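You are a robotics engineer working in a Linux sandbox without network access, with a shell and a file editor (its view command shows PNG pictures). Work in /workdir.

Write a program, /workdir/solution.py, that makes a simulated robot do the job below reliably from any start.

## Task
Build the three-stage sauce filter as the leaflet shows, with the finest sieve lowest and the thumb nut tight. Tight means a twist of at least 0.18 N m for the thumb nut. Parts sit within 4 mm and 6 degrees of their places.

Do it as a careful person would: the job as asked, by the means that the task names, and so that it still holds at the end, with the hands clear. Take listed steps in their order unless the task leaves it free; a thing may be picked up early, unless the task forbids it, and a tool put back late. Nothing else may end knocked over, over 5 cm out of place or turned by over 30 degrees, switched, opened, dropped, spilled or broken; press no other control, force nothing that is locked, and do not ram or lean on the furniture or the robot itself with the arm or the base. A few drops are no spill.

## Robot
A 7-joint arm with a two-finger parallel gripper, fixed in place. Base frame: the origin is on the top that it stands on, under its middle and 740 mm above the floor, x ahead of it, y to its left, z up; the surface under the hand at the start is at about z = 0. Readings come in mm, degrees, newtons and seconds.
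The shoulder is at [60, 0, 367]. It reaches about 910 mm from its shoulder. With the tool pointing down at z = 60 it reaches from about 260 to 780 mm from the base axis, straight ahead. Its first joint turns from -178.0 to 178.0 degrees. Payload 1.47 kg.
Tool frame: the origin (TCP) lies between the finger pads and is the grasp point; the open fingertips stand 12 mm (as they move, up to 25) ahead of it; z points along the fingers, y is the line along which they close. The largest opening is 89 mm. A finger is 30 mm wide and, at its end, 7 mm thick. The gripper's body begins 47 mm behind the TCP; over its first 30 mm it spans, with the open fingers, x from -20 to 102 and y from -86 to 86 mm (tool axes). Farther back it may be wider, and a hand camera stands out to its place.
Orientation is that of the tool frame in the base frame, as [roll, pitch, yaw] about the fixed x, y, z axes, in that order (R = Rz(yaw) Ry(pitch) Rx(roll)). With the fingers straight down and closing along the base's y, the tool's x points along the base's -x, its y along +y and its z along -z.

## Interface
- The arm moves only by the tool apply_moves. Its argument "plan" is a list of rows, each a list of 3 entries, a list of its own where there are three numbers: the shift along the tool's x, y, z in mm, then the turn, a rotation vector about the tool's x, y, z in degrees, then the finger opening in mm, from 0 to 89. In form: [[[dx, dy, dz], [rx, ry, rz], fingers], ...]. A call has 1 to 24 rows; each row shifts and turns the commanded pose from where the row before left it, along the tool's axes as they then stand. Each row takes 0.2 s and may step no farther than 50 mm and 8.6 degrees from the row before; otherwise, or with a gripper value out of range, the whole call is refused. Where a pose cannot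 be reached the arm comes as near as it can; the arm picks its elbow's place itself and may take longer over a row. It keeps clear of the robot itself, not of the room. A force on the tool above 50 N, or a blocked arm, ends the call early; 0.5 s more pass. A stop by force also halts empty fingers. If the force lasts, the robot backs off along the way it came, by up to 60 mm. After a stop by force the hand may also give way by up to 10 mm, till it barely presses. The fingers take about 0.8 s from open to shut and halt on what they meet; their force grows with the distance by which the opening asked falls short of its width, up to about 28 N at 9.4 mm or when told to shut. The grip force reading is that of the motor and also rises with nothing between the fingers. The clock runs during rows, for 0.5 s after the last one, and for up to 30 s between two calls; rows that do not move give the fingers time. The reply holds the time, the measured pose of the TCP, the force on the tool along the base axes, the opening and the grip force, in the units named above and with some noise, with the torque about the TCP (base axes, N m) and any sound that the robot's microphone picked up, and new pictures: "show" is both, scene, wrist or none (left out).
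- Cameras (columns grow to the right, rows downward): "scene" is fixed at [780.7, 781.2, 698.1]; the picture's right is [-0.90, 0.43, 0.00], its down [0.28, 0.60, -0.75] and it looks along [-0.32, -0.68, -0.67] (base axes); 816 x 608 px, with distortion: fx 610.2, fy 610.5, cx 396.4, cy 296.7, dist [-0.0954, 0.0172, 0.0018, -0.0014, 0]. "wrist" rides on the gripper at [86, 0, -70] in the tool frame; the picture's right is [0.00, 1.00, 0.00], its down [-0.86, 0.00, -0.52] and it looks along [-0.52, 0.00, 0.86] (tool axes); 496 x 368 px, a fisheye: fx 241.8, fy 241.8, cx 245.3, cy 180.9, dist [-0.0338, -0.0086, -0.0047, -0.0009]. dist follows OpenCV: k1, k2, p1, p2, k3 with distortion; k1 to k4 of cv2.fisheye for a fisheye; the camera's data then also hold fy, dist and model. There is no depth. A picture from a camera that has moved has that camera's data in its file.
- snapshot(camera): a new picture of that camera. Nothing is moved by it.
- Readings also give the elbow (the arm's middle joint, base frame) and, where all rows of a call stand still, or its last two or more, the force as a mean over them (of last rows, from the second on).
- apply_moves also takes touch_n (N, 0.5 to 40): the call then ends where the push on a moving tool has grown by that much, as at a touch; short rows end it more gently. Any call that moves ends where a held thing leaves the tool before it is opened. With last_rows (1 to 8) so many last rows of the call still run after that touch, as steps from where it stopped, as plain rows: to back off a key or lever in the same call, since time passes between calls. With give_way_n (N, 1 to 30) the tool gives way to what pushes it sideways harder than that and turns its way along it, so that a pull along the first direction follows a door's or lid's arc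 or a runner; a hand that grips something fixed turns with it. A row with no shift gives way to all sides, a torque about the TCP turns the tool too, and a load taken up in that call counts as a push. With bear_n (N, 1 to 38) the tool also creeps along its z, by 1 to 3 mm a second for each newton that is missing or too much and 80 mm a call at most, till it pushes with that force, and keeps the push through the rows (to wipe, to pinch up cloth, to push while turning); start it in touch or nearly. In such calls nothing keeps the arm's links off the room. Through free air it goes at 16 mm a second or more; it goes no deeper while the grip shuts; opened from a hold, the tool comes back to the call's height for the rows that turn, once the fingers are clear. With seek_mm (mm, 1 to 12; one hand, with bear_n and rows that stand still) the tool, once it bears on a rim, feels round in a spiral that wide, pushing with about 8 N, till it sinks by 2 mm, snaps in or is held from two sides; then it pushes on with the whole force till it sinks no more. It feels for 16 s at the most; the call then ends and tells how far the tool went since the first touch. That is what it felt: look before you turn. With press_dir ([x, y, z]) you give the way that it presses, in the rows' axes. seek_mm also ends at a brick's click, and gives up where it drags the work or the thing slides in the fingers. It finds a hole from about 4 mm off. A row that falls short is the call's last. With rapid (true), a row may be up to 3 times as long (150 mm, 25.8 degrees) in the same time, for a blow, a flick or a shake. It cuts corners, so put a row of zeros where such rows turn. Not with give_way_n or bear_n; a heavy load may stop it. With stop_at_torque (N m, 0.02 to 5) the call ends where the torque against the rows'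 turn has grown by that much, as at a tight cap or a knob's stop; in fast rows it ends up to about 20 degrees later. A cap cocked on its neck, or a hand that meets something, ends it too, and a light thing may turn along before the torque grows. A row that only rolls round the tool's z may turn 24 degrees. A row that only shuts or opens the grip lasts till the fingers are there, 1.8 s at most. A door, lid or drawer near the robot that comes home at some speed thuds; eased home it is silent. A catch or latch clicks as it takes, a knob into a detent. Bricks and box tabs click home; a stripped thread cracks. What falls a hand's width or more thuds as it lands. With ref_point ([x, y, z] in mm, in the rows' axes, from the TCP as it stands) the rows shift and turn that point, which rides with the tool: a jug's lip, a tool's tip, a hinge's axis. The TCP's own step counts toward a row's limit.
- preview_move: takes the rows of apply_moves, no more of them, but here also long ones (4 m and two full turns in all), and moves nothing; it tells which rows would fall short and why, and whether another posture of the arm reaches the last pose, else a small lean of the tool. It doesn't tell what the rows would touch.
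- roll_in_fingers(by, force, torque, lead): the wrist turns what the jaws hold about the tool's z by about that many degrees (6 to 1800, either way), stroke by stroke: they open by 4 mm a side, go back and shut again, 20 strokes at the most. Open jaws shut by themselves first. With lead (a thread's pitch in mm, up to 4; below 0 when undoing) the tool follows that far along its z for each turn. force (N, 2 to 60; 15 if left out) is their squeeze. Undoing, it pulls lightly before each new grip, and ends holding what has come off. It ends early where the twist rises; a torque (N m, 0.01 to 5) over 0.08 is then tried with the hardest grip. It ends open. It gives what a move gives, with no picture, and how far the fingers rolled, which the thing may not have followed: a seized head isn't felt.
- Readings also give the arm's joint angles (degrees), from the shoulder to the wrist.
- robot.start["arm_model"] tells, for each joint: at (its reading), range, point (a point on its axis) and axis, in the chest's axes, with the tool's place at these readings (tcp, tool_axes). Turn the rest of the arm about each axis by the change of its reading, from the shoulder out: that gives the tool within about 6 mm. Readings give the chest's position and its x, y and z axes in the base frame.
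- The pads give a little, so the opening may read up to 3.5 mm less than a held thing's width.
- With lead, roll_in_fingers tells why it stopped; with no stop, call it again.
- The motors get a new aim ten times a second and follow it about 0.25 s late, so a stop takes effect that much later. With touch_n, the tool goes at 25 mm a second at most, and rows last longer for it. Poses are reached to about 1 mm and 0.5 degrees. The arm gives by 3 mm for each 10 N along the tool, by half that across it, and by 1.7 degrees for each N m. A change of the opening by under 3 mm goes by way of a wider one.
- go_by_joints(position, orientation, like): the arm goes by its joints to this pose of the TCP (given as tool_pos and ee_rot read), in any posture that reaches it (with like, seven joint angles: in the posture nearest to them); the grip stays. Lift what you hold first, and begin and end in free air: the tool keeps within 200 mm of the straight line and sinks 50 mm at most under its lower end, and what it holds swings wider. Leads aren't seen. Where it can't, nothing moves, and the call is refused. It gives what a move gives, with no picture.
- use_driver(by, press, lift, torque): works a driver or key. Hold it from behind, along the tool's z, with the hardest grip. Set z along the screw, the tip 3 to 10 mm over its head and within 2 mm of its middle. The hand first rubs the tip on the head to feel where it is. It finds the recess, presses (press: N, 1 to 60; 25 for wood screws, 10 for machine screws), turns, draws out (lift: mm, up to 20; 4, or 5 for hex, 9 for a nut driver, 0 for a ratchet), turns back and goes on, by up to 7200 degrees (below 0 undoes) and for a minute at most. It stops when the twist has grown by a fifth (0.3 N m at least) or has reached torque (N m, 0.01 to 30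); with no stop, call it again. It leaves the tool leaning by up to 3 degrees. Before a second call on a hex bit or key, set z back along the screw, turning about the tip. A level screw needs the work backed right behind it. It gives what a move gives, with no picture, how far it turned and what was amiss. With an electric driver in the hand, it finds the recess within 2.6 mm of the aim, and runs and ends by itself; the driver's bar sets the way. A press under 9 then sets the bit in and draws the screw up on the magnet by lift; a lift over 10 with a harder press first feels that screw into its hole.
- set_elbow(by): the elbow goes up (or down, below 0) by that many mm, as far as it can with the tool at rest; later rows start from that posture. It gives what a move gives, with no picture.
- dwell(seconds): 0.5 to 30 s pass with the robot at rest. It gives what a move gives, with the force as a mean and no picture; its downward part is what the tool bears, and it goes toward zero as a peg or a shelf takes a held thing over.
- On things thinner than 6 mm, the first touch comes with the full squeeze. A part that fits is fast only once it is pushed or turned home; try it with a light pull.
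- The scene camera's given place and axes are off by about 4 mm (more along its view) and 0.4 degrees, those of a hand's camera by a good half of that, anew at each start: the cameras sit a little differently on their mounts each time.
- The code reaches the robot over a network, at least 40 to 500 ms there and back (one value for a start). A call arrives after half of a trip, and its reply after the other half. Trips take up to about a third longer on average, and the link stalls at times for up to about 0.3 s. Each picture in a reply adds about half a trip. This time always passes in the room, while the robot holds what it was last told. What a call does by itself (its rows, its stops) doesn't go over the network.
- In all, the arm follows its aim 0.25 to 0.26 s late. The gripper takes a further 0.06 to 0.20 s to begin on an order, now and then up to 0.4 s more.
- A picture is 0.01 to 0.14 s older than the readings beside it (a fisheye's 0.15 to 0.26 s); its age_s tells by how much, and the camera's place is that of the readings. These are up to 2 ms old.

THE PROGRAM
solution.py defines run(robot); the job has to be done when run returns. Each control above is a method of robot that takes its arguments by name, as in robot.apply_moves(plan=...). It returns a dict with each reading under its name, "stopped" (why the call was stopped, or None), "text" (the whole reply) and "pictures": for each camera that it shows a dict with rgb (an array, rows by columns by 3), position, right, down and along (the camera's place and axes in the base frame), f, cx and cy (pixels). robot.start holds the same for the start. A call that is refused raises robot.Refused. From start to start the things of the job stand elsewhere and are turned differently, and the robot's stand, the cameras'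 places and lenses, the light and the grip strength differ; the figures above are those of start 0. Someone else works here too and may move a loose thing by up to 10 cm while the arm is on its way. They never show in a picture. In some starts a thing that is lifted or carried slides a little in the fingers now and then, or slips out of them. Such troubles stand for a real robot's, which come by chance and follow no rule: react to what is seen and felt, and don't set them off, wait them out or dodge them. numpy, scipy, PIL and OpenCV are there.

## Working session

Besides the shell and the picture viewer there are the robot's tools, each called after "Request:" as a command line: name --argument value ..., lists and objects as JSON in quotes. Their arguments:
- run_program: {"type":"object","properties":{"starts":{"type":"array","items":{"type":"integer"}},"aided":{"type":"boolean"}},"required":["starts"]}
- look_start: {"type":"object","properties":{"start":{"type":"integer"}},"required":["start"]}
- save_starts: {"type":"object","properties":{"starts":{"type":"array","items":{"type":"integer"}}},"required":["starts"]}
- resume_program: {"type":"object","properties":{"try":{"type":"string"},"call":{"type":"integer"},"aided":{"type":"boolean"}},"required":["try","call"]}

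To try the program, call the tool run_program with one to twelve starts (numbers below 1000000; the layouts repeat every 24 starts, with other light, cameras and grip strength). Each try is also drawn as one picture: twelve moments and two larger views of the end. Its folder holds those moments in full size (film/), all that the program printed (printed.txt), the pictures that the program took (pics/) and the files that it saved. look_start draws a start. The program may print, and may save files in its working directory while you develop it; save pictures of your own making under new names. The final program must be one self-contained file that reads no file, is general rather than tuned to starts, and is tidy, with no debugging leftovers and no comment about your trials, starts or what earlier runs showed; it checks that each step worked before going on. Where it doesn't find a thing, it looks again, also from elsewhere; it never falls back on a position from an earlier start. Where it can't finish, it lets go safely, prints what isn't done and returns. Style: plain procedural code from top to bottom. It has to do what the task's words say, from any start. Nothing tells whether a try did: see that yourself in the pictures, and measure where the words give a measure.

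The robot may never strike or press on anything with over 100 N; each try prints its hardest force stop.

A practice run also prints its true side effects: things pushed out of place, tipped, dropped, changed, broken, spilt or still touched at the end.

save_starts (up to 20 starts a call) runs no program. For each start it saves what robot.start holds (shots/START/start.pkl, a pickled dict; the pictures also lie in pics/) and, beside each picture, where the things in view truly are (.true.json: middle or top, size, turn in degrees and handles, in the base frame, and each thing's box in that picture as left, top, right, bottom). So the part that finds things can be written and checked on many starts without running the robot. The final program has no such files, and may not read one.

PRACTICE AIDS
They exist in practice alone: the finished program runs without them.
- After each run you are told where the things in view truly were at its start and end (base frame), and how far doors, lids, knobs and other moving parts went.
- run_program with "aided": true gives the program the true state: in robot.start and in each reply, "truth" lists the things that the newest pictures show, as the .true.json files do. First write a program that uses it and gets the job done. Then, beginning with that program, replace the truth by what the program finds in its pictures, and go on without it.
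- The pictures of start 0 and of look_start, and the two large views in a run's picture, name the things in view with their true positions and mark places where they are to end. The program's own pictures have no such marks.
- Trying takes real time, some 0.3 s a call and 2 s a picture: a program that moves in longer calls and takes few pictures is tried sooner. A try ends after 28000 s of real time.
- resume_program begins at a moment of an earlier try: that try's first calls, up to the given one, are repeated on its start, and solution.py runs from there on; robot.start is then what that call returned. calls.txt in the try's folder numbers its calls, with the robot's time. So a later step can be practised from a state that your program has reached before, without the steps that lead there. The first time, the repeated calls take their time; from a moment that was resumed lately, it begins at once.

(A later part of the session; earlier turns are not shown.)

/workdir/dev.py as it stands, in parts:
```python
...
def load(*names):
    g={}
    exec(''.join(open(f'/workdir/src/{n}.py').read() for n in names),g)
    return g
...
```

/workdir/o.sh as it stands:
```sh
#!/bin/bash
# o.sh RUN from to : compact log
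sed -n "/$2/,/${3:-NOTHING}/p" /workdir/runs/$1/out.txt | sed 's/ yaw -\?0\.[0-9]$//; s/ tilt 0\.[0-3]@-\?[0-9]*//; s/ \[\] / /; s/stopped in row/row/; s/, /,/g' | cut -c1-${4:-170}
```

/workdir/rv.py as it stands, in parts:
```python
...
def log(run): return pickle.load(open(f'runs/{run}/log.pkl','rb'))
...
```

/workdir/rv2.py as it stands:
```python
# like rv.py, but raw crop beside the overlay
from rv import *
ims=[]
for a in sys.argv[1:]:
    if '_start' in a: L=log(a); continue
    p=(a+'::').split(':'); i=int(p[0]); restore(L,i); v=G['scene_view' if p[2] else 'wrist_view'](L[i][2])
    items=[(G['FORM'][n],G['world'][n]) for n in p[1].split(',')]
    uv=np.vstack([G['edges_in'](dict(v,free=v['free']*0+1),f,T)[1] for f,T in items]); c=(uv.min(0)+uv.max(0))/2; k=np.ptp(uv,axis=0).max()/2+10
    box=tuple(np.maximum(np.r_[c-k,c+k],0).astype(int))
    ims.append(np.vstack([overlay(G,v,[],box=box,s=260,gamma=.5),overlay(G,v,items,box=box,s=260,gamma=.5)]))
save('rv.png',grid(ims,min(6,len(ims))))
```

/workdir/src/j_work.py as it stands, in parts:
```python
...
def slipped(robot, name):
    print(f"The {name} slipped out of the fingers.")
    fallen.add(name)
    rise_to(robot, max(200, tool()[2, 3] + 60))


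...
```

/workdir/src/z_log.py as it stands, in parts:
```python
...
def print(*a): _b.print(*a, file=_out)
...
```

View /workdir/my/rv.png

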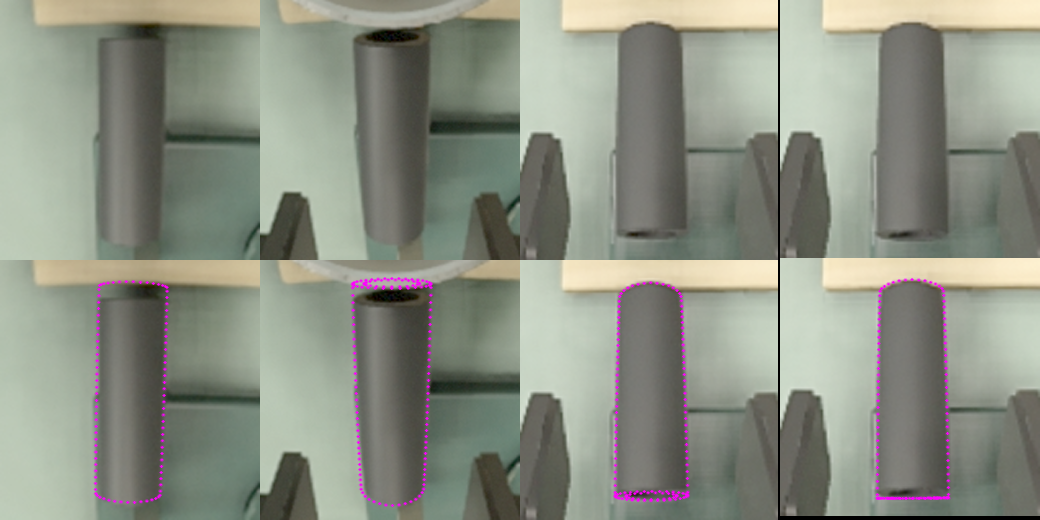

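```bash
cd /workdir && python rv2.py 016_start96 92:red 94:red 101:red 119:red 122:red 124:red ; ls runs/016_start96 ; ./o.sh 016_start99 "find stand" NOTHING 130 | tail -100
```

```text
calls.txt
film
film.png
log.pkl
out.txt
pics
printed.txt
solution.py
#126 t413 track sleeve 0.70 [622.9,208.8,10.0]
#127 t417 close sleeve 0.72 [622.8,208.7,10.0]
#129 t422 shut sleeve 26.50 [-0.1,-0.0,76.5] tilt 180.0@120
#132 t428 grip sleeve 0.69 [0.2,0.2,0.2]
#132 t428 mate stand 0.49 [488.8,99.3,-0.3] yaw 138.1
#133 t431 grip sleeve 0.69 [0.1,0.1,0.2]
#133 t431 mate stand 0.51 [488.9,99.4,-0.3] yaw 138.2
#135  ! row 20: touch [-0.5,1.3,0.5]
#135 t442 pushed sleeve 0.56 [-1.2,0.6,0.6] yaw -149.3
#138 t446 level sleeve 0.39 [-0.5,0.4,-0.0]
#138 t446 free sleeve 0.39 [-0.1,0.2,0.9] tilt 0.7@177
#138 t446 mate stand 0.28 [488.7,98.8,-0.3] yaw 138.2
#138 t446 plan arm 1.07 [686.8,286.3,15.5] tilt 7.1@-55 yaw -53.9
#140 t453 track arm 0.61 [687.0,283.8,14.5] tilt 6.9@-45 yaw -53.8
#141 t457 close arm 0.63 [687.5,283.5,13.7] tilt 6.7@-46 yaw -53.8
#143 t462 shut arm 25.70 [3.7,-0.0,35.4] tilt 170.1@180 yaw 179.8
#144 t464 route  3.00 
#147 t471 grip arm 0.61 [0.3,0.0,0.1]
#147 t471 mate stand 0.42 [486.7,101.4,-0.3] yaw 138.3
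#148 t474 grip arm 0.69 [-0.1,0.0,0.0]
#148 t474 mate stand 0.47 [486.8,101.5,-0.3] yaw 138.4
#149  ! row 8: touch [-0.8,-1.7,1.1]
#149 t477 pushed arm 25.46 [-1.3,-1.4,25.5] tilt 0.4@-41
#150  ! row 2: it sank and bears again,or is held from two sides [-0.4,0.6,0.3]
#150 t483 sought arm 0.75 [-3.7,0.9,0.8] tilt 0.5@-18
#153 t487 level arm 0.34 [-4.7,0.3,0.0]
#153 t487 free arm 0.45 [-3.7,0.4,0.6] tilt 1.2@-11
#153 t487 mate stand 0.52 [487.4,101.1,-0.3] yaw 138.4
#153 t487 plan nut 1.35 [331.1,329.5,0.0]
#155 t493 track nut 0.56 [328.8,329.4,0.0]
#155 t493    search nut 0.61 [331.5,329.9,4.3] tilt 3.0@-129
#156 t499 close nut 0.51 [329.7,329.0,0.0] yaw 1.0
#158 t505 shut nut 33.70 [0.2,0.0,30.1] tilt 179.8@-27
#159 t507 route  1.27 
#162 t513 grip nut 0.39 [0.4,0.1,-0.2]
#162 t513 mate arm 0.58 [488.7,97.7,95.0] yaw 138.1
#163 t515 grip nut 0.40 [0.1,-0.0,0.1]
#163 t515 mate arm 0.59 [488.9,97.6,95.0] yaw 138.0
#164  ! row 6: touch [-0.2,0.2,0.1]
#164 t518 pushed nut 7.17 [-0.0,-0.2,7.2] yaw -90.0
#164 t518 sought nut 7.17 [-0.0,-0.2,7.2] yaw -90.0
#166 t525 pull nut 5.14 [0.3,-1.3,6.7] yaw 132.1
#170 t591 rolled nut 960.00 [489.3,98.3,155.1] tilt 179.4@-42 yaw -150.1
#171 t653 rolled nut 900.00 [489.2,98.2,152.6] tilt 179.8@-124 yaw -150.1
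#172  ! the twist at the wrist rose to the torque asked for [-0.5,-0.4,0.7]
#172 t687 rolled nut 184.00 [489.4,98.3,152.7] tilt 179.6@1 yaw 15.5
#174 t690 level nut 0.45 [0.8,-0.1,-0.0]
#174 t690 free nut 0.45 [-0.1,-1.4,1.1] tilt 2.4@54
#174 t690 mate arm 0.49 [488.1,98.5,95.0] yaw 138.1
#174 t690 plan funnel 3.00 [503.9,277.3,10.0]
#176 t698 track funnel 0.23 [512.2,281.1,12.0]
#176 t698    search funnel 0.29 [504.8,277.9,7.4] tilt 10.2@23
#176 t698 track funnel 0.17 [512.7,282.1,12.0]
#176 t698    search funnel 0.25 [510.6,276.9,6.5] tilt 4.0@135
#181 t718 hunt funnel 0.15 [506.8,267.5,3.7] tilt 12.9@89
#187 t740 hunt funnel 0.20 [482.9,546.0,-2.1] tilt 35.3@141 yaw 2.2
#193 t767 hunt funnel 0.20 [482.9,546.0,-2.1] tilt 35.3@141 yaw 2.2
#199 t795 hunt funnel 0.20 [482.9,546.0,-2.1] tilt 35.3@141 yaw 2.2
#199 t795 plan funnel 2.65 [482.7,542.7,4.1] tilt 42.8@134 yaw 133.9
#201 t818 track funnel 0.05 [482.2,550.8,4.2] tilt 44.1@138 yaw 135.3
#201 t818    search funnel 0.26 [380.0,585.8,58.3] tilt 106.6@-44 yaw 74.0
#201 t818 plan funnel 6.68 [378.7,592.0,43.2] tilt 107.8@-45 yaw 134.9
#201 t818 route  3.40 
#204 t831 track funnel 0.22 [376.9,593.2,40.3] tilt 102.6@-45 yaw 135.0
#204 t831    search funnel 0.32 [404.6,628.7,31.9] tilt 93.3@-47 yaw 46.2
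#204 t831 plan funnel 4.85 [404.6,628.7,31.7] tilt 93.3@-46 yaw 133.6
#206 t838 track funnel 0.30 [400.7,621.2,36.2] tilt 98.6@-45 yaw 133.1
#206 t838    search funnel 0.37 [412.6,668.6,47.5] tilt 101.2@-135 yaw -53.8
#206 t838 plan funnel 7.24 [411.2,672.5,38.2] tilt 101.1@-135 yaw 45.4
#206 t838 route  6.23 
#209 t849 track funnel 0.26 [402.9,668.9,40.4] tilt 103.9@-135 yaw 45.0
#209 t849    search funnel 0.55 [426.0,580.0,48.9] tilt 95.4@137 yaw 56.8
#209 t849 plan funnel 12.24 [425.2,579.7,53.2] tilt 96.4@138 yaw -42.4
#209 t849 route  3.00 
#212 t862 track funnel 0.14 [446.4,583.0,38.5] tilt 101.5@135 yaw -43.6
#212 t862    search funnel 0.28 [378.5,619.7,10.4] tilt 67.3@-52 yaw 20.9
#212 t862 plan funnel 3.43 [376.3,618.7,13.7] tilt 67.6@-52 yaw -51.9
#212 t862 route  7.52 
#215 t879 track funnel 0.13 [383.4,618.8,8.4] tilt 60.6@-49 yaw -50.9
#215 t879    search funnel 0.39 [451.2,657.2,44.1] tilt 99.4@-137 yaw -54.6
#215 t879 plan funnel 6.18 [452.8,658.3,36.8] tilt 99.3@-139 yaw 41.2
#215 t879 route  5.59 
#218 t893 track funnel 0.31 [450.1,651.1,37.9] tilt 100.7@-138 yaw 41.3
#218 t893    search funnel 0.31 [363.1,592.0,22.2] tilt 84.1@47 yaw -38.0
#219 t902 close funnel 0.07 [449.8,649.3,43.9] tilt 108.8@-140 yaw 40.5
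#220 t903 plan funnel 6.54 [450.1,651.1,37.9] tilt 100.7@-138 yaw 41.7
#222 t906 track funnel 0.34 [453.2,658.0,35.9] tilt 98.2@-134 yaw 41.5
#222 t906    search funnel 0.38 [442.3,670.4,31.7] tilt 100.3@-132 yaw -50.7
#223 t915 close funnel 0.33 [442.1,670.7,37.3] tilt 99.9@-135 yaw -52.9
#225 t921 shut funnel 0.30 [32.8,-0.2,52.3] tilt 139.9@180 yaw -179.9
#228 t926 route  15.00 
#233 t935 hunt funnel 0.28 [511.4,731.5,44.2] tilt 99.1@-45 yaw 52.2
#239 t956 hunt funnel 0.28 [511.4,731.5,44.2] tilt 99.1@-45 yaw 52.2
#239 t956 plan funnel inf 
#243 t981 hunt funnel 0.33 [550.6,763.2,44.2] tilt 109.4@-45 yaw 59.8
#243 t981 plan funnel inf 
#248 t999 hunt funnel 0.34 [552.6,765.0,43.0] tilt 110.2@-45 yaw 60.1
#248 t999 plan funnel inf 
#253 t1017 hunt funnel 0.35 [552.3,764.6,43.2] tilt 110.0@-45 yaw 60.4
Not done: the funnel could not be taken. Still to fit: funnel,blue,yellow,red,cup,plate,lid.Traceback (most recent call last):
  File "/workdir/rv2.py", line 7, in <module>
    items=[(G['FORM'][n],G['world'][n]) for n in p[1].split(',')]
                         ~~~~~~~~~~^^^
KeyError: 'red'
```

```bash
cd /workdir && cat rv.py dev.py && python rv2.py 016_start96 92:red 101:red 122:red 124:red
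```

```text
# view logged wrist pictures with the state the program had just after: rv.py run call:names ...
from dev import *
import glob
G=load(*sorted(p[4:-3] for p in glob.glob('src/[a-j]_*.py')))
G['say']=lambda *a:None
def log(run): return pickle.load(open(f'runs/{run}/log.pkl','rb'))
def restore(L,i,after=True):
    st=L[min(i+1,len(L)-1) if after else i][3]
    G['learn_arm'](L[0][2])
    for k in ('world','cameras','hand'): G[k].clear(); G[k].update(st[k])
    G['fallen'].clear(); G['fallen'].update(st.get('fallen',())); G['table'].clear(); G['table'].update(st.get('table',{}))
    if 'table' not in st and 'leaflet' in G['world']:
        fs=G['far_side'](); skew=np.median([(bearing(G['world'][n][:3,0])-bearing(fs)+90)%180-90 for n in ("stand","leaflet","left board","right board") if n in G['world']])
        G['table']['middle']=frame(turn(UP,bearing(fs)+skew),G['strip']()[0][:3,3])
    G['fitted'][:]=st['fitted']; G['hand']['reply']=L[i][2]
def tile(L,i,names,cam='wrist',size=400,pad=25):
    restore(L,i); v=G[cam+'_view'](L[i][2])
    items=[(G['FORM'][n],G['world'][n]) for n in names if n in G['world']]
    im=overlay(G,v,items,s=size,pad=pad) if items else cv2.resize(v['rgb'],None,fx=size/v['rgb'].shape[1],fy=size/v['rgb'].shape[1],interpolation=cv2.INTER_AREA)
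    cv2.putText(im,str(i),(2,12),0,.45,(255,255,0)); return im
if __name__=='__main__':
    ims=[]
    for a in sys.argv[1:]:
        if '_start' in a: L=log(a); continue
        p=(a+'::').split(':'); ims.append(tile(L,int(p[0]),p[1].split(','),'scene' if p[2] else 'wrist'))
    save('rv.png',grid(ims,min(4,len(ims))))
import pickle,json,numpy as np,cv2,sys
sys.path.insert(0,'/workdir/src')
from a_geom import *
np.set_printoptions(precision=2,suppress=True,linewidth=170)
def start(s): return pickle.load(open(f'/workdir/shots/{s}/start.pkl','rb'))
def truth(s):
    d={}
    for c in ('wrist','scene'):
        for t in json.load(open(f'/workdir/shots/{s}/pics/000_{c}.true.json'))['things']: d[t['name']]=t
    return d
def proj(p,X):
    X=np.asarray(X,float); C=np.array([p['right'],p['down'],p['along']]); Y=(X-p['position'])@C.T
    z=np.maximum(Y[...,2],1e-3); x=Y[...,0]/z; y=Y[...,1]/z; k=p['dist']
    if p['model']=='fisheye':
        r=np.hypot(Y[...,0],Y[...,1])+1e-9; t=np.arctan2(r,Y[...,2]); td=t*(1+k[0]*t**2+k[1]*t**4+k[2]*t**6+k[3]*t**8)
        x=Y[...,0]/r*td; y=Y[...,1]/r*td
    else:
        r2=x*x+y*y; g=1+k[0]*r2+k[1]*r2**2+k[4]*r2**3
        x,y=x*g+2*k[2]*x*y+k[3]*(r2+2*x*x),y*g+k[2]*(r2+2*y*y)+2*k[3]*x*y
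    return np.stack([x*p['f']+p['cx'],y*p['fy']+p['cy']],-1)
def ortho(p,z,x0,x1,y0,y1,s=1.):
    xs=np.arange(x0,x1,1/s); ys=np.arange(y1,y0,-1/s)
    X,Y=np.meshgrid(xs,ys); uv=proj(p,np.stack([X,Y,np.full_like(X,z)],-1)).astype(np.float32)
    return cv2.remap(p['rgb'],uv[...,0],uv[...,1],cv2.INTER_LINEAR)
def save(name,rgb): cv2.imwrite('/workdir/my/'+name,np.ascontiguousarray(rgb[:,:,::-1]))
def grid(ims,n):
    h=max(i.shape[0] for i in ims); w=max(i.shape[1] for i in ims)
    ims=[np.pad(i,((0,h-i.shape[0]),(0,w-i.shape[1]),(0,0))) for i in ims]
    while len(ims)%n: ims.append(np.zeros_like(ims[0]))
    return np.vstack([np.hstack(ims[k:k+n]) for k in range(0,len(ims),n)])
def load(*names):
    g={}
    exec(''.join(open(f'/workdir/src/{n}.py').read() for n in names),g)
    return g
def pose_of(r): return frame(Rotation.from_euler('xyz', r['ee_rot'], degrees=True).as_matrix(), r['tool_pos'])
def plane_view(p,O,U,V,u0,u1,v0,v1,s,step=20,gamma=1):
    us=np.arange(u0,u1,1/s); vs=np.arange(v0,v1,1/s); A,B=np.meshgrid(us,vs)
    uv=proj(p,O+A[...,None]*U+B[...,None]*V).astype(np.float32)
    im=cv2.remap(p['rgb'],uv[...,0],uv[...,1],cv2.INTER_CUBIC)
    im=(255*(im/255.)**gamma).astype(np.uint8)
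    if step:
      ov=im.copy()
      for u in range(int(np.ceil(u0/step))*step,int(u1),step):
        x=int(round((u-u0)*s)); cv2.line(ov,(x,0),(x,im.shape[0]),(255,0,0) if u else (255,255,0),1); cv2.putText(im,str(u),(x+2,10),0,.35,(255,255,0))
      for v in range(int(np.ceil(v0/step))*step,int(v1),step):
        y=int(round((v-v0)*s)); cv2.line(ov,(0,y),(im.shape[1],y),(255,0,0) if v else (255,255,0),1); cv2.putText(im,str(v),(0,y-2),0,.35,(255,255,0))
      im=cv2.addWeighted(im,.7,ov,.3,0)
    return im
def overlay(G,view,items,box=None,s=3,gamma=.7,pad=12):
    uvs=[G['edges_in'](view,f,T)[1] for f,T in items]
    if box is None:
        a=np.vstack(uvs); lo=np.maximum(a.min(0)-pad,0).astype(int); hi=(a.max(0)+pad).astype(int); box=(*lo,*hi)
    im=view['rgb'][box[1]:box[3],box[0]:box[2]]
    if s>20: s=s/max(im.shape[:2])
    im=cv2.resize((255*(im/255.)**gamma).astype(np.uint8),None,fx=s,fy=s,interpolation=cv2.INTER_CUBIC)
    for k,uv in enumerate(uvs):
        for u in uv:
            cv2.circle(im,tuple(np.round(((u-box[:2]+.5)*s-.5)*16).astype(int).tolist()),14,[(255,0,255),(255,0,0),(0,0,255),(0,255,255)][k%4],-1,cv2.LINE_AA,4)
    return im
```

View /workdir/my/rv.png

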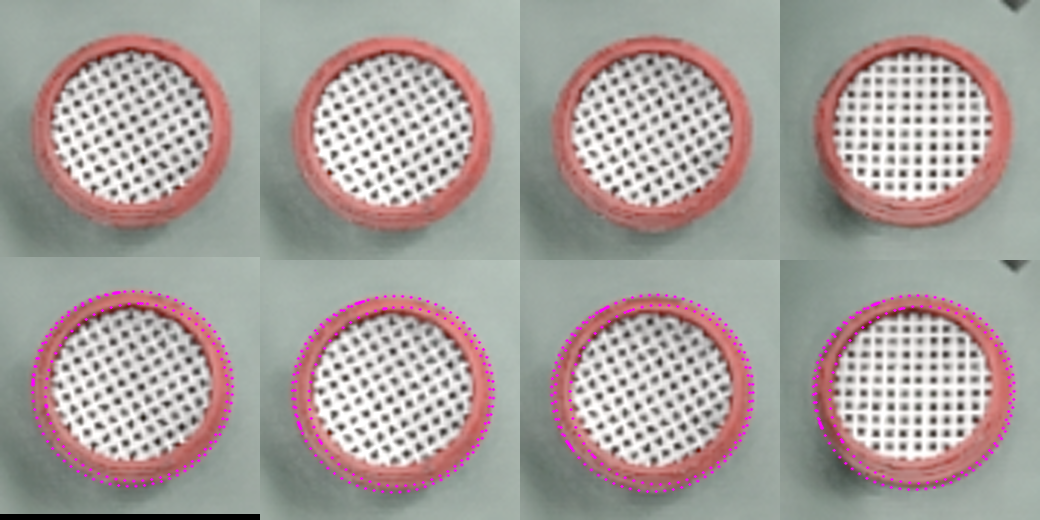

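```bash
cd /workdir && cat t19.py; python - <<'E'
from rv import *
L=log('016_start96')
for i in range(len(L)):
    r=L[i][2]
    if 'truth' in r and r['truth']:
        tr=r['truth']; tr=tr['things'] if isinstance(tr,dict) and 'things' in tr else tr
        for t in tr:
            if 'stand' in t['name'] or ('red' in t['name'] and i>88): print(i,L[i][0],{k:v for k,v in t.items() if k in('name','middle','turn','size','tilt')})
E
```

```text
# estimate vs truth at calls: t19.py RUN names calls...
from t14 import *
L=log(sys.argv[1])
for i in map(int,sys.argv[3:]):
    restore(L,i); tr={t['name']:t for t in L[i][2].get('truth',[])}; out=[]
    for n in sys.argv[2].split(','):
        if NM[n] in tr:
            p=FORM[n]['points']; c=carry(world[n],(p.max(0)+p.min(0)*[1,1,0])/2); t=tr[NM[n]]
            out.append(f"{n} est {np.round(c,1)} true {t['centre']} tilt {t.get('tilt')}")
    print(i,tool()[:3,3],' | '.join(out))
0 start {'name': 'sieve stand', 'size': [120.0, 155.0, 129.0], 'tilt': 0}
1 apply_moves {'name': 'sieve stand', 'size': [120.0, 155.0, 129.0], 'tilt': 0}
2 go_by_joints {'name': 'sieve stand', 'size': [120.0, 155.0, 129.0], 'tilt': 0}
3 apply_moves {'name': 'sieve stand', 'size': [120.0, 155.0, 129.0], 'tilt': 0}
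4 go_by_joints {'name': 'sieve stand', 'size': [120.0, 155.0, 129.0], 'tilt': 0}
5 apply_moves {'name': 'sieve stand', 'size': [120.0, 155.0, 129.0], 'tilt': 0}
6 go_by_joints {'name': 'sieve stand', 'size': [120.0, 155.0, 129.0], 'tilt': 0}
7 apply_moves {'name': 'sieve stand', 'size': [120.0, 155.0, 129.0], 'tilt': 0}
8 go_by_joints {'name': 'sieve stand', 'size': [120.0, 155.0, 129.0], 'tilt': 0}
9 apply_moves {'name': 'sieve stand', 'size': [120.0, 155.0, 129.0], 'tilt': 0}
10 go_by_joints {'name': 'sieve stand', 'size': [120.0, 155.0, 129.0], 'tilt': 0}
11 apply_moves {'name': 'sieve stand', 'size': [120.0, 155.0, 129.0], 'tilt': 0}
12 apply_moves {'name': 'sieve stand', 'size': [120.0, 155.0, 129.0], 'tilt': 0}
13 apply_moves {'name': 'sieve stand', 'size': [120.0, 155.0, 129.0], 'tilt': 0}
14 apply_moves {'name': 'sieve stand', 'size': [120.0, 155.0, 129.0], 'tilt': 0}
15 apply_moves {'name': 'sieve stand', 'size': [120.0, 155.0, 129.0], 'tilt': 0}
16 go_by_joints {'name': 'sieve stand', 'size': [120.0, 155.0, 129.0], 'tilt': 0}
18 apply_moves {'name': 'sieve stand', 'size': [120.0, 155.0, 129.0], 'tilt': 0}
19 apply_moves {'name': 'sieve stand', 'size': [120.0, 155.0, 129.0], 'tilt': 0}
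20 dwell {'name': 'sieve stand', 'size': [120.0, 155.0, 129.0], 'tilt': 0}
21 go_by_joints {'name': 'sieve stand', 'size': [120.0, 155.0, 129.0], 'tilt': 0}
22 go_by_joints {'name': 'sieve stand', 'size': [120.0, 155.0, 129.0], 'tilt': 0}
23 go_by_joints {'name': 'sieve stand', 'size': [120.0, 155.0, 129.0], 'tilt': 0}
24 apply_moves {'name': 'sieve stand', 'size': [120.0, 155.0, 129.0], 'tilt': 0}
25 apply_moves {'name': 'sieve stand', 'size': [120.0, 155.0, 129.0], 'tilt': 0}
26 go_by_joints {'name': 'sieve stand', 'size': [120.0, 155.0, 129.0], 'tilt': 0}
27 apply_moves {'name': 'sieve stand', 'size': [120.0, 155.0, 129.0], 'tilt': 0}
28 go_by_joints {'name': 'sieve stand', 'size': [120.0, 155.0, 129.0], 'tilt': 0}
29 apply_moves {'name': 'sieve stand', 'size': [120.0, 155.0, 129.0], 'tilt': 0}
30 go_by_joints {'name': 'sieve stand', 'size': [120.0, 155.0, 129.0], 'tilt': 0}
31 apply_moves {'name': 'sieve stand', 'size': [120.0, 155.0, 129.0], 'tilt': 0}
32 go_by_joints {'name': 'sieve stand', 'size': [120.0, 155.0, 129.0], 'tilt': 0}
33 apply_moves {'name': 'sieve stand', 'size': [120.0, 155.0, 129.0], 'tilt': 0}
34 go_by_joints {'name': 'sieve stand', 'size': [120.0, 155.0, 129.0], 'tilt': 0}
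35 apply_moves {'name': 'sieve stand', 'size': [120.0, 155.0, 129.0], 'tilt': 0}
36 go_by_joints {'name': 'sieve stand', 'size': [120.0, 155.0, 129.0], 'tilt': 0}
37 apply_moves {'name': 'sieve stand', 'size': [120.0, 155.0, 129.0], 'tilt': 0}
38 apply_moves {'name': 'sieve stand', 'size': [120.0, 155.0, 129.0], 'tilt': 0}
39 apply_moves {'name': 'sieve stand', 'size': [120.0, 155.0, 129.0], 'tilt': 0}
40 apply_moves {'name': 'sieve stand', 'size': [120.0, 155.0, 129.0], 'tilt': 0}
41 apply_moves {'name': 'sieve stand', 'size': [120.0, 155.0, 129.0], 'tilt': 0}
42 go_by_joints {'name': 'sieve stand', 'size': [120.0, 155.0, 129.0], 'tilt': 0}
43 go_by_joints {'name': 'sieve stand', 'size': [120.0, 155.0, 129.0], 'tilt': 0}
44 apply_moves {'name': 'sieve stand', 'size': [120.0, 155.0, 129.0], 'tilt': 0}
45 dwell {'name': 'sieve stand', 'size': [120.0, 155.0, 129.0], 'tilt': 0}
46 go_by_joints {'name': 'sieve stand', 'size': [120.0, 155.0, 129.0], 'tilt': 0}
47 go_by_joints {'name': 'sieve stand', 'size': [120.0, 155.0, 129.0], 'tilt': 0}
48 apply_moves {'name': 'sieve stand', 'size': [120.0, 155.0, 129.0], 'tilt': 0}
49 apply_moves {'name': 'sieve stand', 'size': [120.0, 155.0, 129.0], 'tilt': 0}
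50 go_by_joints {'name': 'sieve stand', 'size': [120.0, 155.0, 129.0], 'tilt': 0}
51 apply_moves {'name': 'sieve stand', 'size': [120.0, 155.0, 129.0], 'tilt': 0}
52 go_by_joints {'name': 'sieve stand', 'size': [120.0, 155.0, 129.0], 'tilt': 0}
53 apply_moves {'name': 'sieve stand', 'size': [120.0, 155.0, 129.0], 'tilt': 0}
54 go_by_joints {'name': 'sieve stand', 'size': [120.0, 155.0, 129.0], 'tilt': 0}
55 apply_moves {'name': 'sieve stand', 'size': [120.0, 155.0, 129.0], 'tilt': 0}
56 apply_moves {'name': 'sieve stand', 'size': [120.0, 155.0, 129.0], 'tilt': 0}
57 apply_moves {'name': 'sieve stand', 'size': [120.0, 155.0, 129.0], 'tilt': 0}
58 apply_moves {'name': 'sieve stand', 'size': [120.0, 155.0, 129.0], 'tilt': 0}
59 apply_moves {'name': 'sieve stand', 'size': [120.0, 155.0, 129.0], 'tilt': 0}
61 apply_moves {'name': 'sieve stand', 'size': [120.0, 155.0, 129.0], 'tilt': 0}
62 apply_moves {'name': 'sieve stand', 'size': [120.0, 155.0, 129.0], 'tilt': 0}
63 apply_moves {'name': 'sieve stand', 'size': [120.0, 155.0, 129.0], 'tilt': 0}
64 apply_moves {'name': 'sieve stand', 'size': [120.0, 155.0, 129.0], 'tilt': 0}
65 dwell {'name': 'sieve stand', 'size': [120.0, 155.0, 129.0], 'tilt': 0}
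66 go_by_joints {'name': 'sieve stand', 'size': [120.0, 155.0, 129.0], 'tilt': 0}
67 go_by_joints {'name': 'sieve stand', 'size': [120.0, 155.0, 129.0], 'tilt': 0}
68 go_by_joints {'name': 'sieve stand', 'size': [120.0, 155.0, 129.0], 'tilt': 0}
69 apply_moves {'name': 'sieve stand', 'size': [120.0, 155.0, 129.0], 'tilt': 0}
70 apply_moves {'name': 'sieve stand', 'size': [120.0, 155.0, 129.0], 'tilt': 0}
71 go_by_joints {'name': 'sieve stand', 'size': [120.0, 155.0, 129.0], 'tilt': 0}
72 apply_moves {'name': 'sieve stand', 'size': [120.0, 155.0, 129.0], 'tilt': 0}
73 go_by_joints {'name': 'sieve stand', 'size': [120.0, 155.0, 129.0], 'tilt': 0}
74 apply_moves {'name': 'sieve stand', 'size': [120.0, 155.0, 129.0], 'tilt': 0}
75 go_by_joints {'name': 'sieve stand', 'size': [120.0, 155.0, 129.0], 'tilt': 0}
76 apply_moves {'name': 'sieve stand', 'size': [120.0, 155.0, 129.0], 'tilt': 0}
77 apply_moves {'name': 'sieve stand', 'size': [120.0, 155.0, 129.0], 'tilt': 0}
78 apply_moves {'name': 'sieve stand', 'size': [120.0, 155.0, 129.0], 'tilt': 0}
79 apply_moves {'name': 'sieve stand', 'size': [120.0, 155.0, 129.0], 'tilt': 0}
80 apply_moves {'name': 'sieve stand', 'size': [120.0, 155.0, 129.0], 'tilt': 0}
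81 go_by_joints {'name': 'sieve stand', 'size': [120.0, 155.0, 129.0], 'tilt': 0}
82 apply_moves {'name': 'sieve stand', 'size': [120.0, 155.0, 129.0], 'tilt': 0}
83 dwell {'name': 'sieve stand', 'size': [120.0, 155.0, 129.0], 'tilt': 0}
84 go_by_joints {'name': 'sieve stand', 'size': [120.0, 155.0, 129.0], 'tilt': 0}
85 apply_moves {'name': 'sieve stand', 'size': [120.0, 155.0, 129.0], 'tilt': 0}
86 apply_moves {'name': 'sieve stand', 'size': [120.0, 155.0, 129.0], 'tilt': 0}
87 go_by_joints {'name': 'sieve stand', 'size': [120.0, 155.0, 129.0], 'tilt': 0}
88 apply_moves {'name': 'sieve stand', 'size': [120.0, 155.0, 129.0], 'tilt': 0}
89 go_by_joints {'name': 'sieve stand', 'size': [120.0, 155.0, 129.0], 'tilt': 0}
89 go_by_joints {'name': 'coarse red sieve', 'size': [58.0, 58.0, 25.0], 'tilt': 180}
90 apply_moves {'name': 'sieve stand', 'size': [120.0, 155.0, 129.0], 'tilt': 0}
90 apply_moves {'name': 'coarse red sieve', 'size': [58.0, 58.0, 25.0], 'tilt': 180}
91 go_by_joints {'name': 'sieve stand', 'size': [120.0, 155.0, 129.0], 'tilt': 0}
91 go_by_joints {'name': 'coarse red sieve', 'size': [58.0, 58.0, 25.0], 'tilt': 180}
92 apply_moves {'name': 'sieve stand', 'size': [120.0, 155.0, 129.0], 'tilt': 0}
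92 apply_moves {'name': 'coarse red sieve', 'size': [58.0, 58.0, 25.0], 'tilt': 180}
93 go_by_joints {'name': 'sieve stand', 'size': [120.0, 155.0, 129.0], 'tilt': 0}
93 go_by_joints {'name': 'coarse red sieve', 'size': [58.0, 58.0, 25.0], 'tilt': 180}
94 apply_moves {'name': 'sieve stand', 'size': [120.0, 155.0, 129.0], 'tilt': 0}
94 apply_moves {'name': 'coarse red sieve', 'size': [58.0, 58.0, 25.0], 'tilt': 180}
95 apply_moves {'name': 'sieve stand', 'size': [120.0, 155.0, 129.0], 'tilt': 0}
95 apply_moves {'name': 'coarse red sieve', 'size': [58.0, 58.0, 25.0], 'tilt': 180}
96 go_by_joints {'name': 'sieve stand', 'size': [120.0, 155.0, 129.0], 'tilt': 0}
96 go_by_joints {'name': 'coarse red sieve', 'size': [58.0, 58.0, 25.0], 'tilt': 180}
97 apply_moves {'name': 'sieve stand', 'size': [120.0, 155.0, 129.0], 'tilt': 0}
97 apply_moves {'name': 'coarse red sieve', 'size': [58.0, 58.0, 25.0], 'tilt': 180}
98 go_by_joints {'name': 'sieve stand', 'size': [120.0, 155.0, 129.0], 'tilt': 0}
98 go_by_joints {'name': 'coarse red sieve', 'size': [58.0, 58.0, 25.0], 'tilt': 180}
99 apply_moves {'name': 'sieve stand', 'size': [120.0, 155.0, 129.0], 'tilt': 0}
99 apply_moves {'name': 'coarse red sieve', 'size': [58.0, 58.0, 25.0], 'tilt': 180}
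100 go_by_joints {'name': 'sieve stand', 'size': [120.0, 155.0, 129.0], 'tilt': 0}
100 go_by_joints {'name': 'coarse red sieve', 'size': [58.0, 58.0, 25.0], 'tilt': 180}
101 apply_moves {'name': 'sieve stand', 'size': [120.0, 155.0, 129.0], 'tilt': 0}
101 apply_moves {'name': 'coarse red sieve', 'size': [58.0, 58.0, 25.0], 'tilt': 180}
102 go_by_joints {'name': 'sieve stand', 'size': [120.0, 155.0, 129.0], 'tilt': 0}
102 go_by_joints {'name': 'coarse red sieve', 'size': [58.0, 58.0, 25.0], 'tilt': 180}
103 apply_moves {'name': 'sieve stand', 'size': [120.0, 155.0, 129.0], 'tilt': 0}
103 apply_moves {'name': 'coarse red sieve', 'size': [58.0, 58.0, 25.0], 'tilt': 180}
104 apply_moves {'name': 'sieve stand', 'size': [120.0, 155.0, 129.0], 'tilt': 0}
104 apply_moves {'name': 'coarse red sieve', 'size': [58.0, 58.0, 25.0], 'tilt': 180}
105 go_by_joints {'name': 'sieve stand', 'size': [120.0, 155.0, 129.0], 'tilt': 0}
105 go_by_joints {'name': 'coarse red sieve', 'size': [58.0, 58.0, 25.0], 'tilt': 180}
106 apply_moves {'name': 'sieve stand', 'size': [120.0, 155.0, 129.0], 'tilt': 0}
106 apply_moves {'name': 'coarse red sieve', 'size': [58.0, 58.0, 25.0], 'tilt': 180}
107 go_by_joints {'name': 'sieve stand', 'size': [120.0, 155.0, 129.0], 'tilt': 0}
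107 go_by_joints {'name': 'coarse red sieve', 'size': [58.0, 58.0, 25.0], 'tilt': 180}
108 apply_moves {'name': 'sieve stand', 'size': [120.0, 155.0, 129.0], 'tilt': 0}
108 apply_moves {'name': 'coarse red sieve', 'size': [58.0, 58.0, 25.0], 'tilt': 180}
109 go_by_joints {'name': 'sieve stand', 'size': [120.0, 155.0, 129.0], 'tilt': 0}
109 go_by_joints {'name': 'coarse red sieve', 'size': [58.0, 58.0, 25.0], 'tilt': 180}
110 apply_moves {'name': 'sieve stand', 'size': [120.0, 155.0, 129.0], 'tilt': 0}
110 apply_moves {'name': 'coarse red sieve', 'size': [58.0, 58.0, 25.0], 'tilt': 180}
111 go_by_joints {'name': 'sieve stand', 'size': [120.0, 155.0, 129.0], 'tilt': 0}
111 go_by_joints {'name': 'coarse red sieve', 'size': [58.0, 58.0, 25.0], 'tilt': 180}
112 apply_moves {'name': 'sieve stand', 'size': [120.0, 155.0, 129.0], 'tilt': 0}
112 apply_moves {'name': 'coarse red sieve', 'size': [58.0, 58.0, 25.0], 'tilt': 180}
113 apply_moves {'name': 'sieve stand', 'size': [120.0, 155.0, 129.0], 'tilt': 0}
113 apply_moves {'name': 'coarse red sieve', 'size': [58.0, 58.0, 25.0], 'tilt': 180}
114 go_by_joints {'name': 'sieve stand', 'size': [120.0, 155.0, 129.0], 'tilt': 0}
114 go_by_joints {'name': 'coarse red sieve', 'size': [58.0, 58.0, 25.0], 'tilt': 180}
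115 apply_moves {'name': 'sieve stand', 'size': [120.0, 155.0, 129.0], 'tilt': 0}
115 apply_moves {'name': 'coarse red sieve', 'size': [58.0, 58.0, 25.0], 'tilt': 180}
116 go_by_joints {'name': 'sieve stand', 'size': [120.0, 155.0, 129.0], 'tilt': 0}
116 go_by_joints {'name': 'coarse red sieve', 'size': [58.0, 58.0, 25.0], 'tilt': 180}
117 apply_moves {'name': 'sieve stand', 'size': [120.0, 155.0, 129.0], 'tilt': 0}
117 apply_moves {'name': 'coarse red sieve', 'size': [58.0, 58.0, 25.0], 'tilt': 180}
118 go_by_joints {'name': 'sieve stand', 'size': [120.0, 155.0, 129.0], 'tilt': 0}
118 go_by_joints {'name': 'coarse red sieve', 'size': [58.0, 58.0, 25.0], 'tilt': 180}
119 apply_moves {'name': 'sieve stand', 'size': [120.0, 155.0, 129.0], 'tilt': 0}
119 apply_moves {'name': 'coarse red sieve', 'size': [58.0, 58.0, 25.0], 'tilt': 180}
120 go_by_joints {'name': 'sieve stand', 'size': [120.0, 155.0, 129.0], 'tilt': 0}
120 go_by_joints {'name': 'coarse red sieve', 'size': [58.0, 58.0, 25.0], 'tilt': 180}
121 go_by_joints {'name': 'sieve stand', 'size': [120.0, 155.0, 129.0], 'tilt': 0}
121 go_by_joints {'name': 'coarse red sieve', 'size': [58.0, 58.0, 25.0], 'tilt': 180}
122 apply_moves {'name': 'sieve stand', 'size': [120.0, 155.0, 129.0], 'tilt': 0}
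122 apply_moves {'name': 'coarse red sieve', 'size': [58.0, 58.0, 25.0], 'tilt': 180}
123 go_by_joints {'name': 'sieve stand', 'size': [120.0, 155.0, 129.0], 'tilt': 0}
123 go_by_joints {'name': 'coarse red sieve', 'size': [58.0, 58.0, 25.0], 'tilt': 180}
124 apply_moves {'name': 'sieve stand', 'size': [120.0, 155.0, 129.0], 'tilt': 0}
124 apply_moves {'name': 'coarse red sieve', 'size': [58.0, 58.0, 25.0], 'tilt': 180}
125 apply_moves {'name': 'sieve stand', 'size': [120.0, 155.0, 129.0], 'tilt': 0}
125 apply_moves {'name': 'coarse red sieve', 'size': [58.0, 58.0, 25.0], 'tilt': 180}
```

```bash
cd /workdir && cat > t41.py <<'E'
# when did things move (truth): t41.py RUN name-substring [min mm]
from rv import *
L=log(sys.argv[1]); last=None; m=float(sys.argv[3]) if len(sys.argv)>3 else 1.5
for i in range(len(L)):
    r=L[i][2]
    for t in r.get('truth',[]):
        if sys.argv[2] in t['name']:
            c=np.array(t['centre'],float)
            if last is None or np.linalg.norm(c-last)>m: print(i,L[i][0],r['time_s'],c,t.get('turn'),t.get('yaw'),'tool',r['tool_pos']); last=c
E
python t41.py 016_start96 'sieve stand'; python - <<'E'
import sys; sys.path.insert(0,'/workdir')
from rv import *
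L=log('016_start96'); print([t for t in L[0][2]['truth'] if 'stand' in t['name']])
E
```

```text
0 start 0.0 [501. 168.  65.] None -134.0 tool [365.7, -193.9, 310.6]
36 go_by_joints 140.3 [452. 208.  65.] None -135.0 tool [506.3, 0.4, 128.4]
[{'name': 'sieve stand', 'centre': [501.0, 168.0, 65.0], 'size': [120.0, 155.0, 129.0], 'yaw': -134.0, 'tilt': 0, 'foot_top_z': [0.0, 129.0]}]
```

```bash
cd /workdir && python - <<'E'
import sys; sys.path.insert(0,'/workdir')
from rv import *
L=log('016_start96')
for i in range(30,39):
    r=L[i][2]; print(i,L[i][0],r['time_s'],r['tool_pos'],r['ee_rot'],r['contact_force'],r.get('stopped'),[t['centre'] for t in r.get('truth',[]) if 'stand' in t['name']])
E
grep -n -i "someone\|moved" runs/016_start96/printed.txt runs/016_start96/calls.txt | head
```

```text
30 go_by_joints 106.1 [359.3, -11.0, 309.9] [-179.8, 0.0, -44.5] [0.3, -1.3, 1.1] None [[501.0, 168.0, 65.0]]
31 apply_moves 107.0 [359.5, -10.6, 309.9] [-179.9, 0.0, -44.5] [0.4, 0.7, -0.7] None [[501.0, 168.0, 65.0]]
32 go_by_joints 110.4 [503.6, 167.5, 310.4] [179.8, 0.1, -44.7] [0.3, 0.1, -0.3] None [[501.0, 168.0, 65.0]]
33 apply_moves 111.3 [503.6, 167.6, 310.4] [179.8, 0.1, -44.7] [-0.1, 0.4, 0.4] None [[501.0, 168.0, 65.0]]
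34 go_by_joints 113.5 [583.6, 291.8, 310.2] [-179.9, -0.1, -44.8] [0.9, 0.8, 0.5] None [[501.0, 168.0, 65.0]]
35 apply_moves 115.2 [583.9, 292.5, 310.2] [-179.8, -0.1, -44.8] [-0.2, 0.4, -0.4] None [[501.0, 168.0, 65.0]]
36 go_by_joints 140.3 [506.3, 0.4, 128.4] [162.5, 0.0, -110.1] [0.3, 0.3, 0.6] None [[452.0, 208.0, 65.0]]
37 apply_moves 141.8 [507.0, 1.4, 128.5] [162.5, -0.1, -110.0] [-0.5, -0.6, -0.2] None [[452.0, 208.0, 65.0]]
38 apply_moves 145.8 [491.8, 5.8, 81.3] [163.3, 0.0, -110.0] [0.1, -0.4, 0.1] None [[452.0, 208.0, 65.0]]
runs/016_start96/printed.txt:3:cpu 315.5 fitted 0 REFUSED go_by_joints it found no way there; nothing moved|The funnel slipped out of the fingers.|The lid slipped out of the fingers.|REFUSED go_by_joints it found no way there; nothing moved|The plate slipped out of the fingers.|The red slipped out of the fingers.|Not done: the red could not be taken. Still to fit: jar, sleeve, arm, nut, funnel, blue, yellow, red, cup, plate, lid.
```

```bash
cd /workdir && cat > t42.py <<'E'
# moves of things while the hand is far away and empty or holding something else
import pickle,glob,numpy as np,sys
for d in sorted(glob.glob('runs/01[3-9]_*')+glob.glob('runs/02*')):
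    try: L=pickle.load(open(d+'/log.pkl','rb'))
    except Exception: continue
    last={}; out=[]
    for i,(c,kw,r,st) in enumerate(L):
        if 'truth' not in r: continue
        for t in r['truth']:
            p=np.array(t['centre'],float); n=t['name']
            if n in last and 12<np.linalg.norm(p-last[n][0])<115 and abs(p[2]-last[n][0][2])<12 and p[2]<140:
                j=last[n][1]
                near=min(np.linalg.norm(np.array(L[k][2]['tool_pos'])-q) for k in range(j,i+1) if 'tool_pos' in L[k][2] for q in (p,last[n][0]))
                if near>75 and last[n][2]>=2: out.append(f"{n} #{j}-{i} t{r['time_s']:.0f} {np.linalg.norm(p-last[n][0]):.0f}mm fitted{len(st['fitted'])}")
            still=last[n][2]+1 if n in last and np.linalg.norm(p-last[n][0])<1.5 else (2 if n not in last else 0)
            last[n]=(p,i,still)
    print(d[5:],'; '.join(out),flush=True)
E
timeout 550 python t42.py | awk 'NF>1'
```

```text
013_start28 ring arm #79-80 t253 82mm fitted2
013_start47 filter leaflet #162-163 t528 14mm fitted9
016_start102 medium yellow sieve #37-38 t124 15mm fitted0
016_start96 sieve stand #35-36 t140 63mm fitted0
```

```bash
cd /workdir && cat > u.sh <<'E'
#!/bin/bash
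# unusual lines only
for r in "$@"; do echo "== $r $(tail -n1 runs/$r/printed.txt | cut -c1-12) $(grep '^#' runs/$r/out.txt | tail -1 | cut -d' ' -f1,2)"; grep -E "DROP|slipped|hunt|aside|put |blocked|again|pull|inf|Not done|force|reach|sought (jar|fun|blu|yel|red|cup|pla|lid)|route  -[1-9]" runs/$r/out.txt | sed 's/ yaw .*//; s/ tilt / /; s/, /,/g; s/\.[0-9]\([],]\)/\1/g; s/^#//; s/The \(.*\) slipped.*/SLIP \1/' | cut -c1-90 | paste -sd'|' ; done
E
chmod +x u.sh; ./u.sh 016_start104 016_start112 016_start115 016_start100
```

```text
== 016_start104 cpu 354.1 fi #451 t1439
9 t18 aside jar 10.16 [679,510,10] 0.0@-93|18 t66 DROP jar 30.00 [349,316,83] 60.0@100|SLIP jar|26 t81 hunt jar 0.42 [332,359,27] 89.7@97|26 t81 aside red 10.26 [266,86,10] 0.0@87|36 t114 DROP red 60.00 [241,270,50] 80.0@-0|SLIP red|44 t131 hunt red 0.51 [209,272,0] 0.3@167|44 t131 aside plate 9.07 [361,54,10] 0.0@12|55 t162 DROP plate 115.00 [476,446,216] 115.0@160|SLIP plate|64 t179 hunt plate 0.73 [491,445,2] 0.7@-97|64 t179 aside lid 8.86 [427,114,10] 0.0@-160|74 t204 DROP lid 60.00 [362,23,100] 60.1@60|SLIP lid|82 t219 hunt lid 0.39 [338,-47,27] 154.5@-42|82 t219 aside nut 26.36 [640,231,16] 91.8@-39|92 t277 put nut 0.00 [399,70,25] 90.0@-30|99 t291 hunt nut 0.40 [399,73,27] 94.2@-30|99 t291 aside lid 33.59 [339,-48,27] 157.8@-42|114 t352 put lid 0.00 [316,279,26] 70.0@165|121 t366 hunt lid 0.82 [346,268,0] 1.4@-150|138 t425 sought jar 1.51 [0,0,1] 0.8@-60|174  ! stopped in row 2: it sank and bears again,or is held from two sides [] [-1,-0,0]|177 t539 aside nut 26.39 [400,73,28] 97.0@-31|188 t567 put nut 0.00 [362,381,16] 90.0@-0|195 t579 hunt nut 0.50 [365,383,18] 92.9@-1|195 t579 aside nut 26.05 [364,383,17] 93.9@-1|205 t611 put nut 0.00 [373,371,16] 89.9@90|212 t624 hunt nut 0.49 [374,374,18]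 93.3@89|212 t624 aside nut 25.91 [374,374,17] 94.5@89|222 t656 put nut 0.00 [374,370,16] 90.0@90|229 t668 hunt nut 0.50 [374,371,18] 92.8@90|229 t668 aside nut 15.83 [373,371,17] 94.1@91|239 t702 put nut 0.00 [373,382,0] 0.0@142|254 t739 pull nut 5.07 [0,0,7] 0.2@-15|308 t998 aside red 34.21 [212,275,32] 166.6@-137|319 t1041 put red 0.00 [376,403,29] 89.9@-45|326 t1054 hunt red 0.49 [426,350,27] 177.7@-27|326 t1054 aside red 34.27 [426,350,27] 176.9@-43|328 t1074 aside red 35.16 [424,352,31] 165.8@-42|341 t1123 put red 0.00 [385,406,29] 90.2@-90|348 t1136 hunt red 0.49 [408,340,27] 173.5@-133|348 t1136 aside red 35.45 [408,341,27] 173.4@-129|358 t1186 put red 0.00 [385,406,28] 90.1@-90|365 t1202 hunt red 0.50 [382,346,26] 173.4@-124|365 t1202 aside red 35.53 [382,346,27] 173.3@-126|375 t1253 put red 0.00 [384,406,29] 89.9@-90|382 t1267 hunt red 0.51 [392,313,-1] 1.5@-60|384 t1279 aside red 33.39 [391,313,29] 170.3@40
== 016_start112 cpu 334.6 fi #383 t1233
10 t19 aside funnel 10.09 [476,239,12] 0.0@82|19 t70 DROP funnel 30.00 [312,273,60] 40.2@-20|SLIP funnel|26 t86 hunt funnel 0.56 [405,228,57] 170.3@6|26 t86 aside blue 9.41 [316,-202,-0] 0.0@-22|38 t129 DROP blue 115.00 [274,-297,213] 114.8@-120|SLIP blue|47 t149 hunt blue 0.32 [438,-72,6] 7.7@135|47 t149 aside nut 10.52 [565,90,-0] 0.0@-172|58 t186 DROP nut 30.00 [442,353,31] 20.2@-140|SLIP nut|65 t200 hunt nut 0.83 [444,431,23] 179.6@99|65 t200 aside lid 9.33 [346,-65,10] 0.0@-178|SLIP lid|78 t231 hunt lid 0.65 [347,-66,10] 2.4@152|78 t231 aside sleeve 14.96 [452,62,33] 104.3@44|90 t302 put sleeve 0.00 [261,-320,0] 0.1@56|92 t305 aside nut 36.61 [444,431,22] 180.0@95|105 t362 put nut 0.00 [423,352,17] 90.1@-45|112 t375 hunt nut 0.26 [436,342,-2] 2.3@109|118 t389 hunt nut 0.45 [426,352,17] 92.6@-43|118 t389 aside funnel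 32.73 [405,228,57] 170.2@5|128 t450 put funnel 0.00 [346,288,28] 90.0@-90|135 t464 hunt funnel 0.45 [352,297,6] 57.7@-94|182  ! stopped in row 2: it sank and bears again,or is held from two sides [] [-0,-0,-0]|185 t602 aside nut 25.89 [425,352,17] 94.0@-42|195 t634 put nut 0.00 [421,348,16] 90.0@-15|202 t648 hunt nut 0.28 [417,346,8] 66.0@-15|208 t662 hunt nut 0.28 [417,346,8] 66.0@-15|208 t662 aside nut 12.22 [416,344,10] 67.3@-10|219 t702 put nut 0.00 [433,346,-4] 0.1@-103|234 t738 pull nut 6.76 [0,-1,7] 0.3@-38|249 t924 route  -11.63 |SLIP cup|323 t1087 hunt cup 0.46 [219,-205,9] 0.8@150|SLIP cup|336 t1122 hunt cup 0.47 [214,-210,9] 0.8@154
== 016_start115 cpu 359.1 fi #332 t1218
12 t30 aside funnel 8.30 [731,221,-0] 0.0@-172|23 t86 DROP funnel 115.00 [393,205,218] 105.3@100|SLIP funnel|32 t106 hunt funnel 0.44 [373,213,6] 57.0@-141|32 t106 aside lid 8.91 [375,-33,10] 0.0@-169|42 t145 DROP lid 90.00 [390,225,109] 89.8@100|SLIP lid|50 t162 hunt lid 0.38 [382,176,19] 141.7@32|50 t162 aside plate 9.08 [281,-225,0] 0.0@-32|56 t201 route  -1.83 |60 t211 DROP plate 90.00 [309,-335,109] 89.9@80|SLIP plate|68 t229 hunt plate 0.56 [299,-392,0] 0.6@-41|68 t229 aside red 10.03 [284,-66,10] 0.0@-72|77 t260 DROP red 30.00 [359,-287,86] 49.9@120|77 t260 route  -11.04 |SLIP red|85 t279 hunt red 0.39 [418,-360,26] 175.5@-148|85 t279 aside nut 16.26 [570,139,11] 69.5@-156|97 t339 put nut 0.00 [405,282,0] 0.1@1|99 t342 aside red 35.33 [418,-360,24] 180.0@-138|99 t342 route  -18.08 |112 t407 put red 0.00 [349,-278,29] 90.1@90|119 t421 hunt red 0.57 [348,-278,28] 89.5@91|119 t421 aside lid 33.89 [384,178,26] 140.5@29|122 t455 aside lid inf |127 t485 hunt lid 0.38 [383,177,23] 141.7@33|127 t485 aside lid 35.55 [383,176,26] 141.8@30|131 t520 aside lid inf |136 t545 hunt lid 0.42 [383,177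,23] 142.8@32|136 t545 aside lid 34.12 [383,177,26] 143.3@28|147 t594 put lid 0.00 [376,-69,38] 70.2@165|154 t606 hunt lid 0.61 [393,-75,9] 1.1@161|194  ! stopped in row 2: it sank and bears again,or is held from two sides [] [-0,-0,0]|210 t768 pull nut 4.35 [-0,0,7] 0.2@-56
== 016_start100 cpu 260.3 fi #389 t1190
9 t19 aside plate 10.23 [360,-706,-0] 0.0@65|19 t71 DROP plate 105.00 [113,-387,177] 124.9@-140|SLIP plate|28 t89 hunt plate 0.33 [229,-262,2] 1.3@-138|28 t89 aside yellow 9.40 [171,-490,10] 0.0@32|38 t128 DROP yellow 60.00 [109,-376,44] 60.2@-140|SLIP yellow|46 t142 hunt yellow 0.48 [123,-360,-0] 4.5@4|46 t142 aside cup 8.92 [303,-613,10] 0.0@-94|57 t174 DROP cup 115.00 [300,-602,227] 115.2@180|57 t174 route  -3.15 |SLIP cup|67 t196 hunt cup 0.59 [356,-586,-2] 1.5@-6|67 t196 aside lid 8.83 [300,-486,10] 0.0@-100|77 t231 DROP lid 90.00 [290,-500,122] 90.1@-160|SLIP lid|86 t247 hunt lid 0.40 [368,-429,21] 142.8@-61|86 t247 aside plate 9.25 [229,-261,0] 0.0@-144|96 t304 put plate 0.00 [254,-513,10] 0.1@-102|98 t307 aside lid 31.27 [366,-431,26] 140.1@-59|109 t345 put lid 0.00 [189,-488,34] 70.0@150|116 t360 hunt lid 0.73 [207,-496,9] 0.9@-95|158  ! stopped in row 2: it sank and bears again,or is held from two sides [] [-0,0,0]|174 t533 pull nut 6.77 [-1,-3,7] 0.3@175|259 t872 plan plate inf |264 t885 hunt plate 0.57 [254,-511,8] 0.5@-41|266 t897 plan plate inf |271 t910 hunt plate 0.58 [255,-511,7] 0.5@-115|273 t923 plan plate inf |278 t937 hunt plate 0.58 [254,-511,8] 0.5@-36|325 t1051 put lid 0.00 [87,-395,-10] 0.1@-135|SLIP lid|340 t1083 hunt lid 0.75 [96,-405,-0] 1.5@-175|372 t1154 put lid 0.00 [86,-396,-2] 0.2@-91
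```

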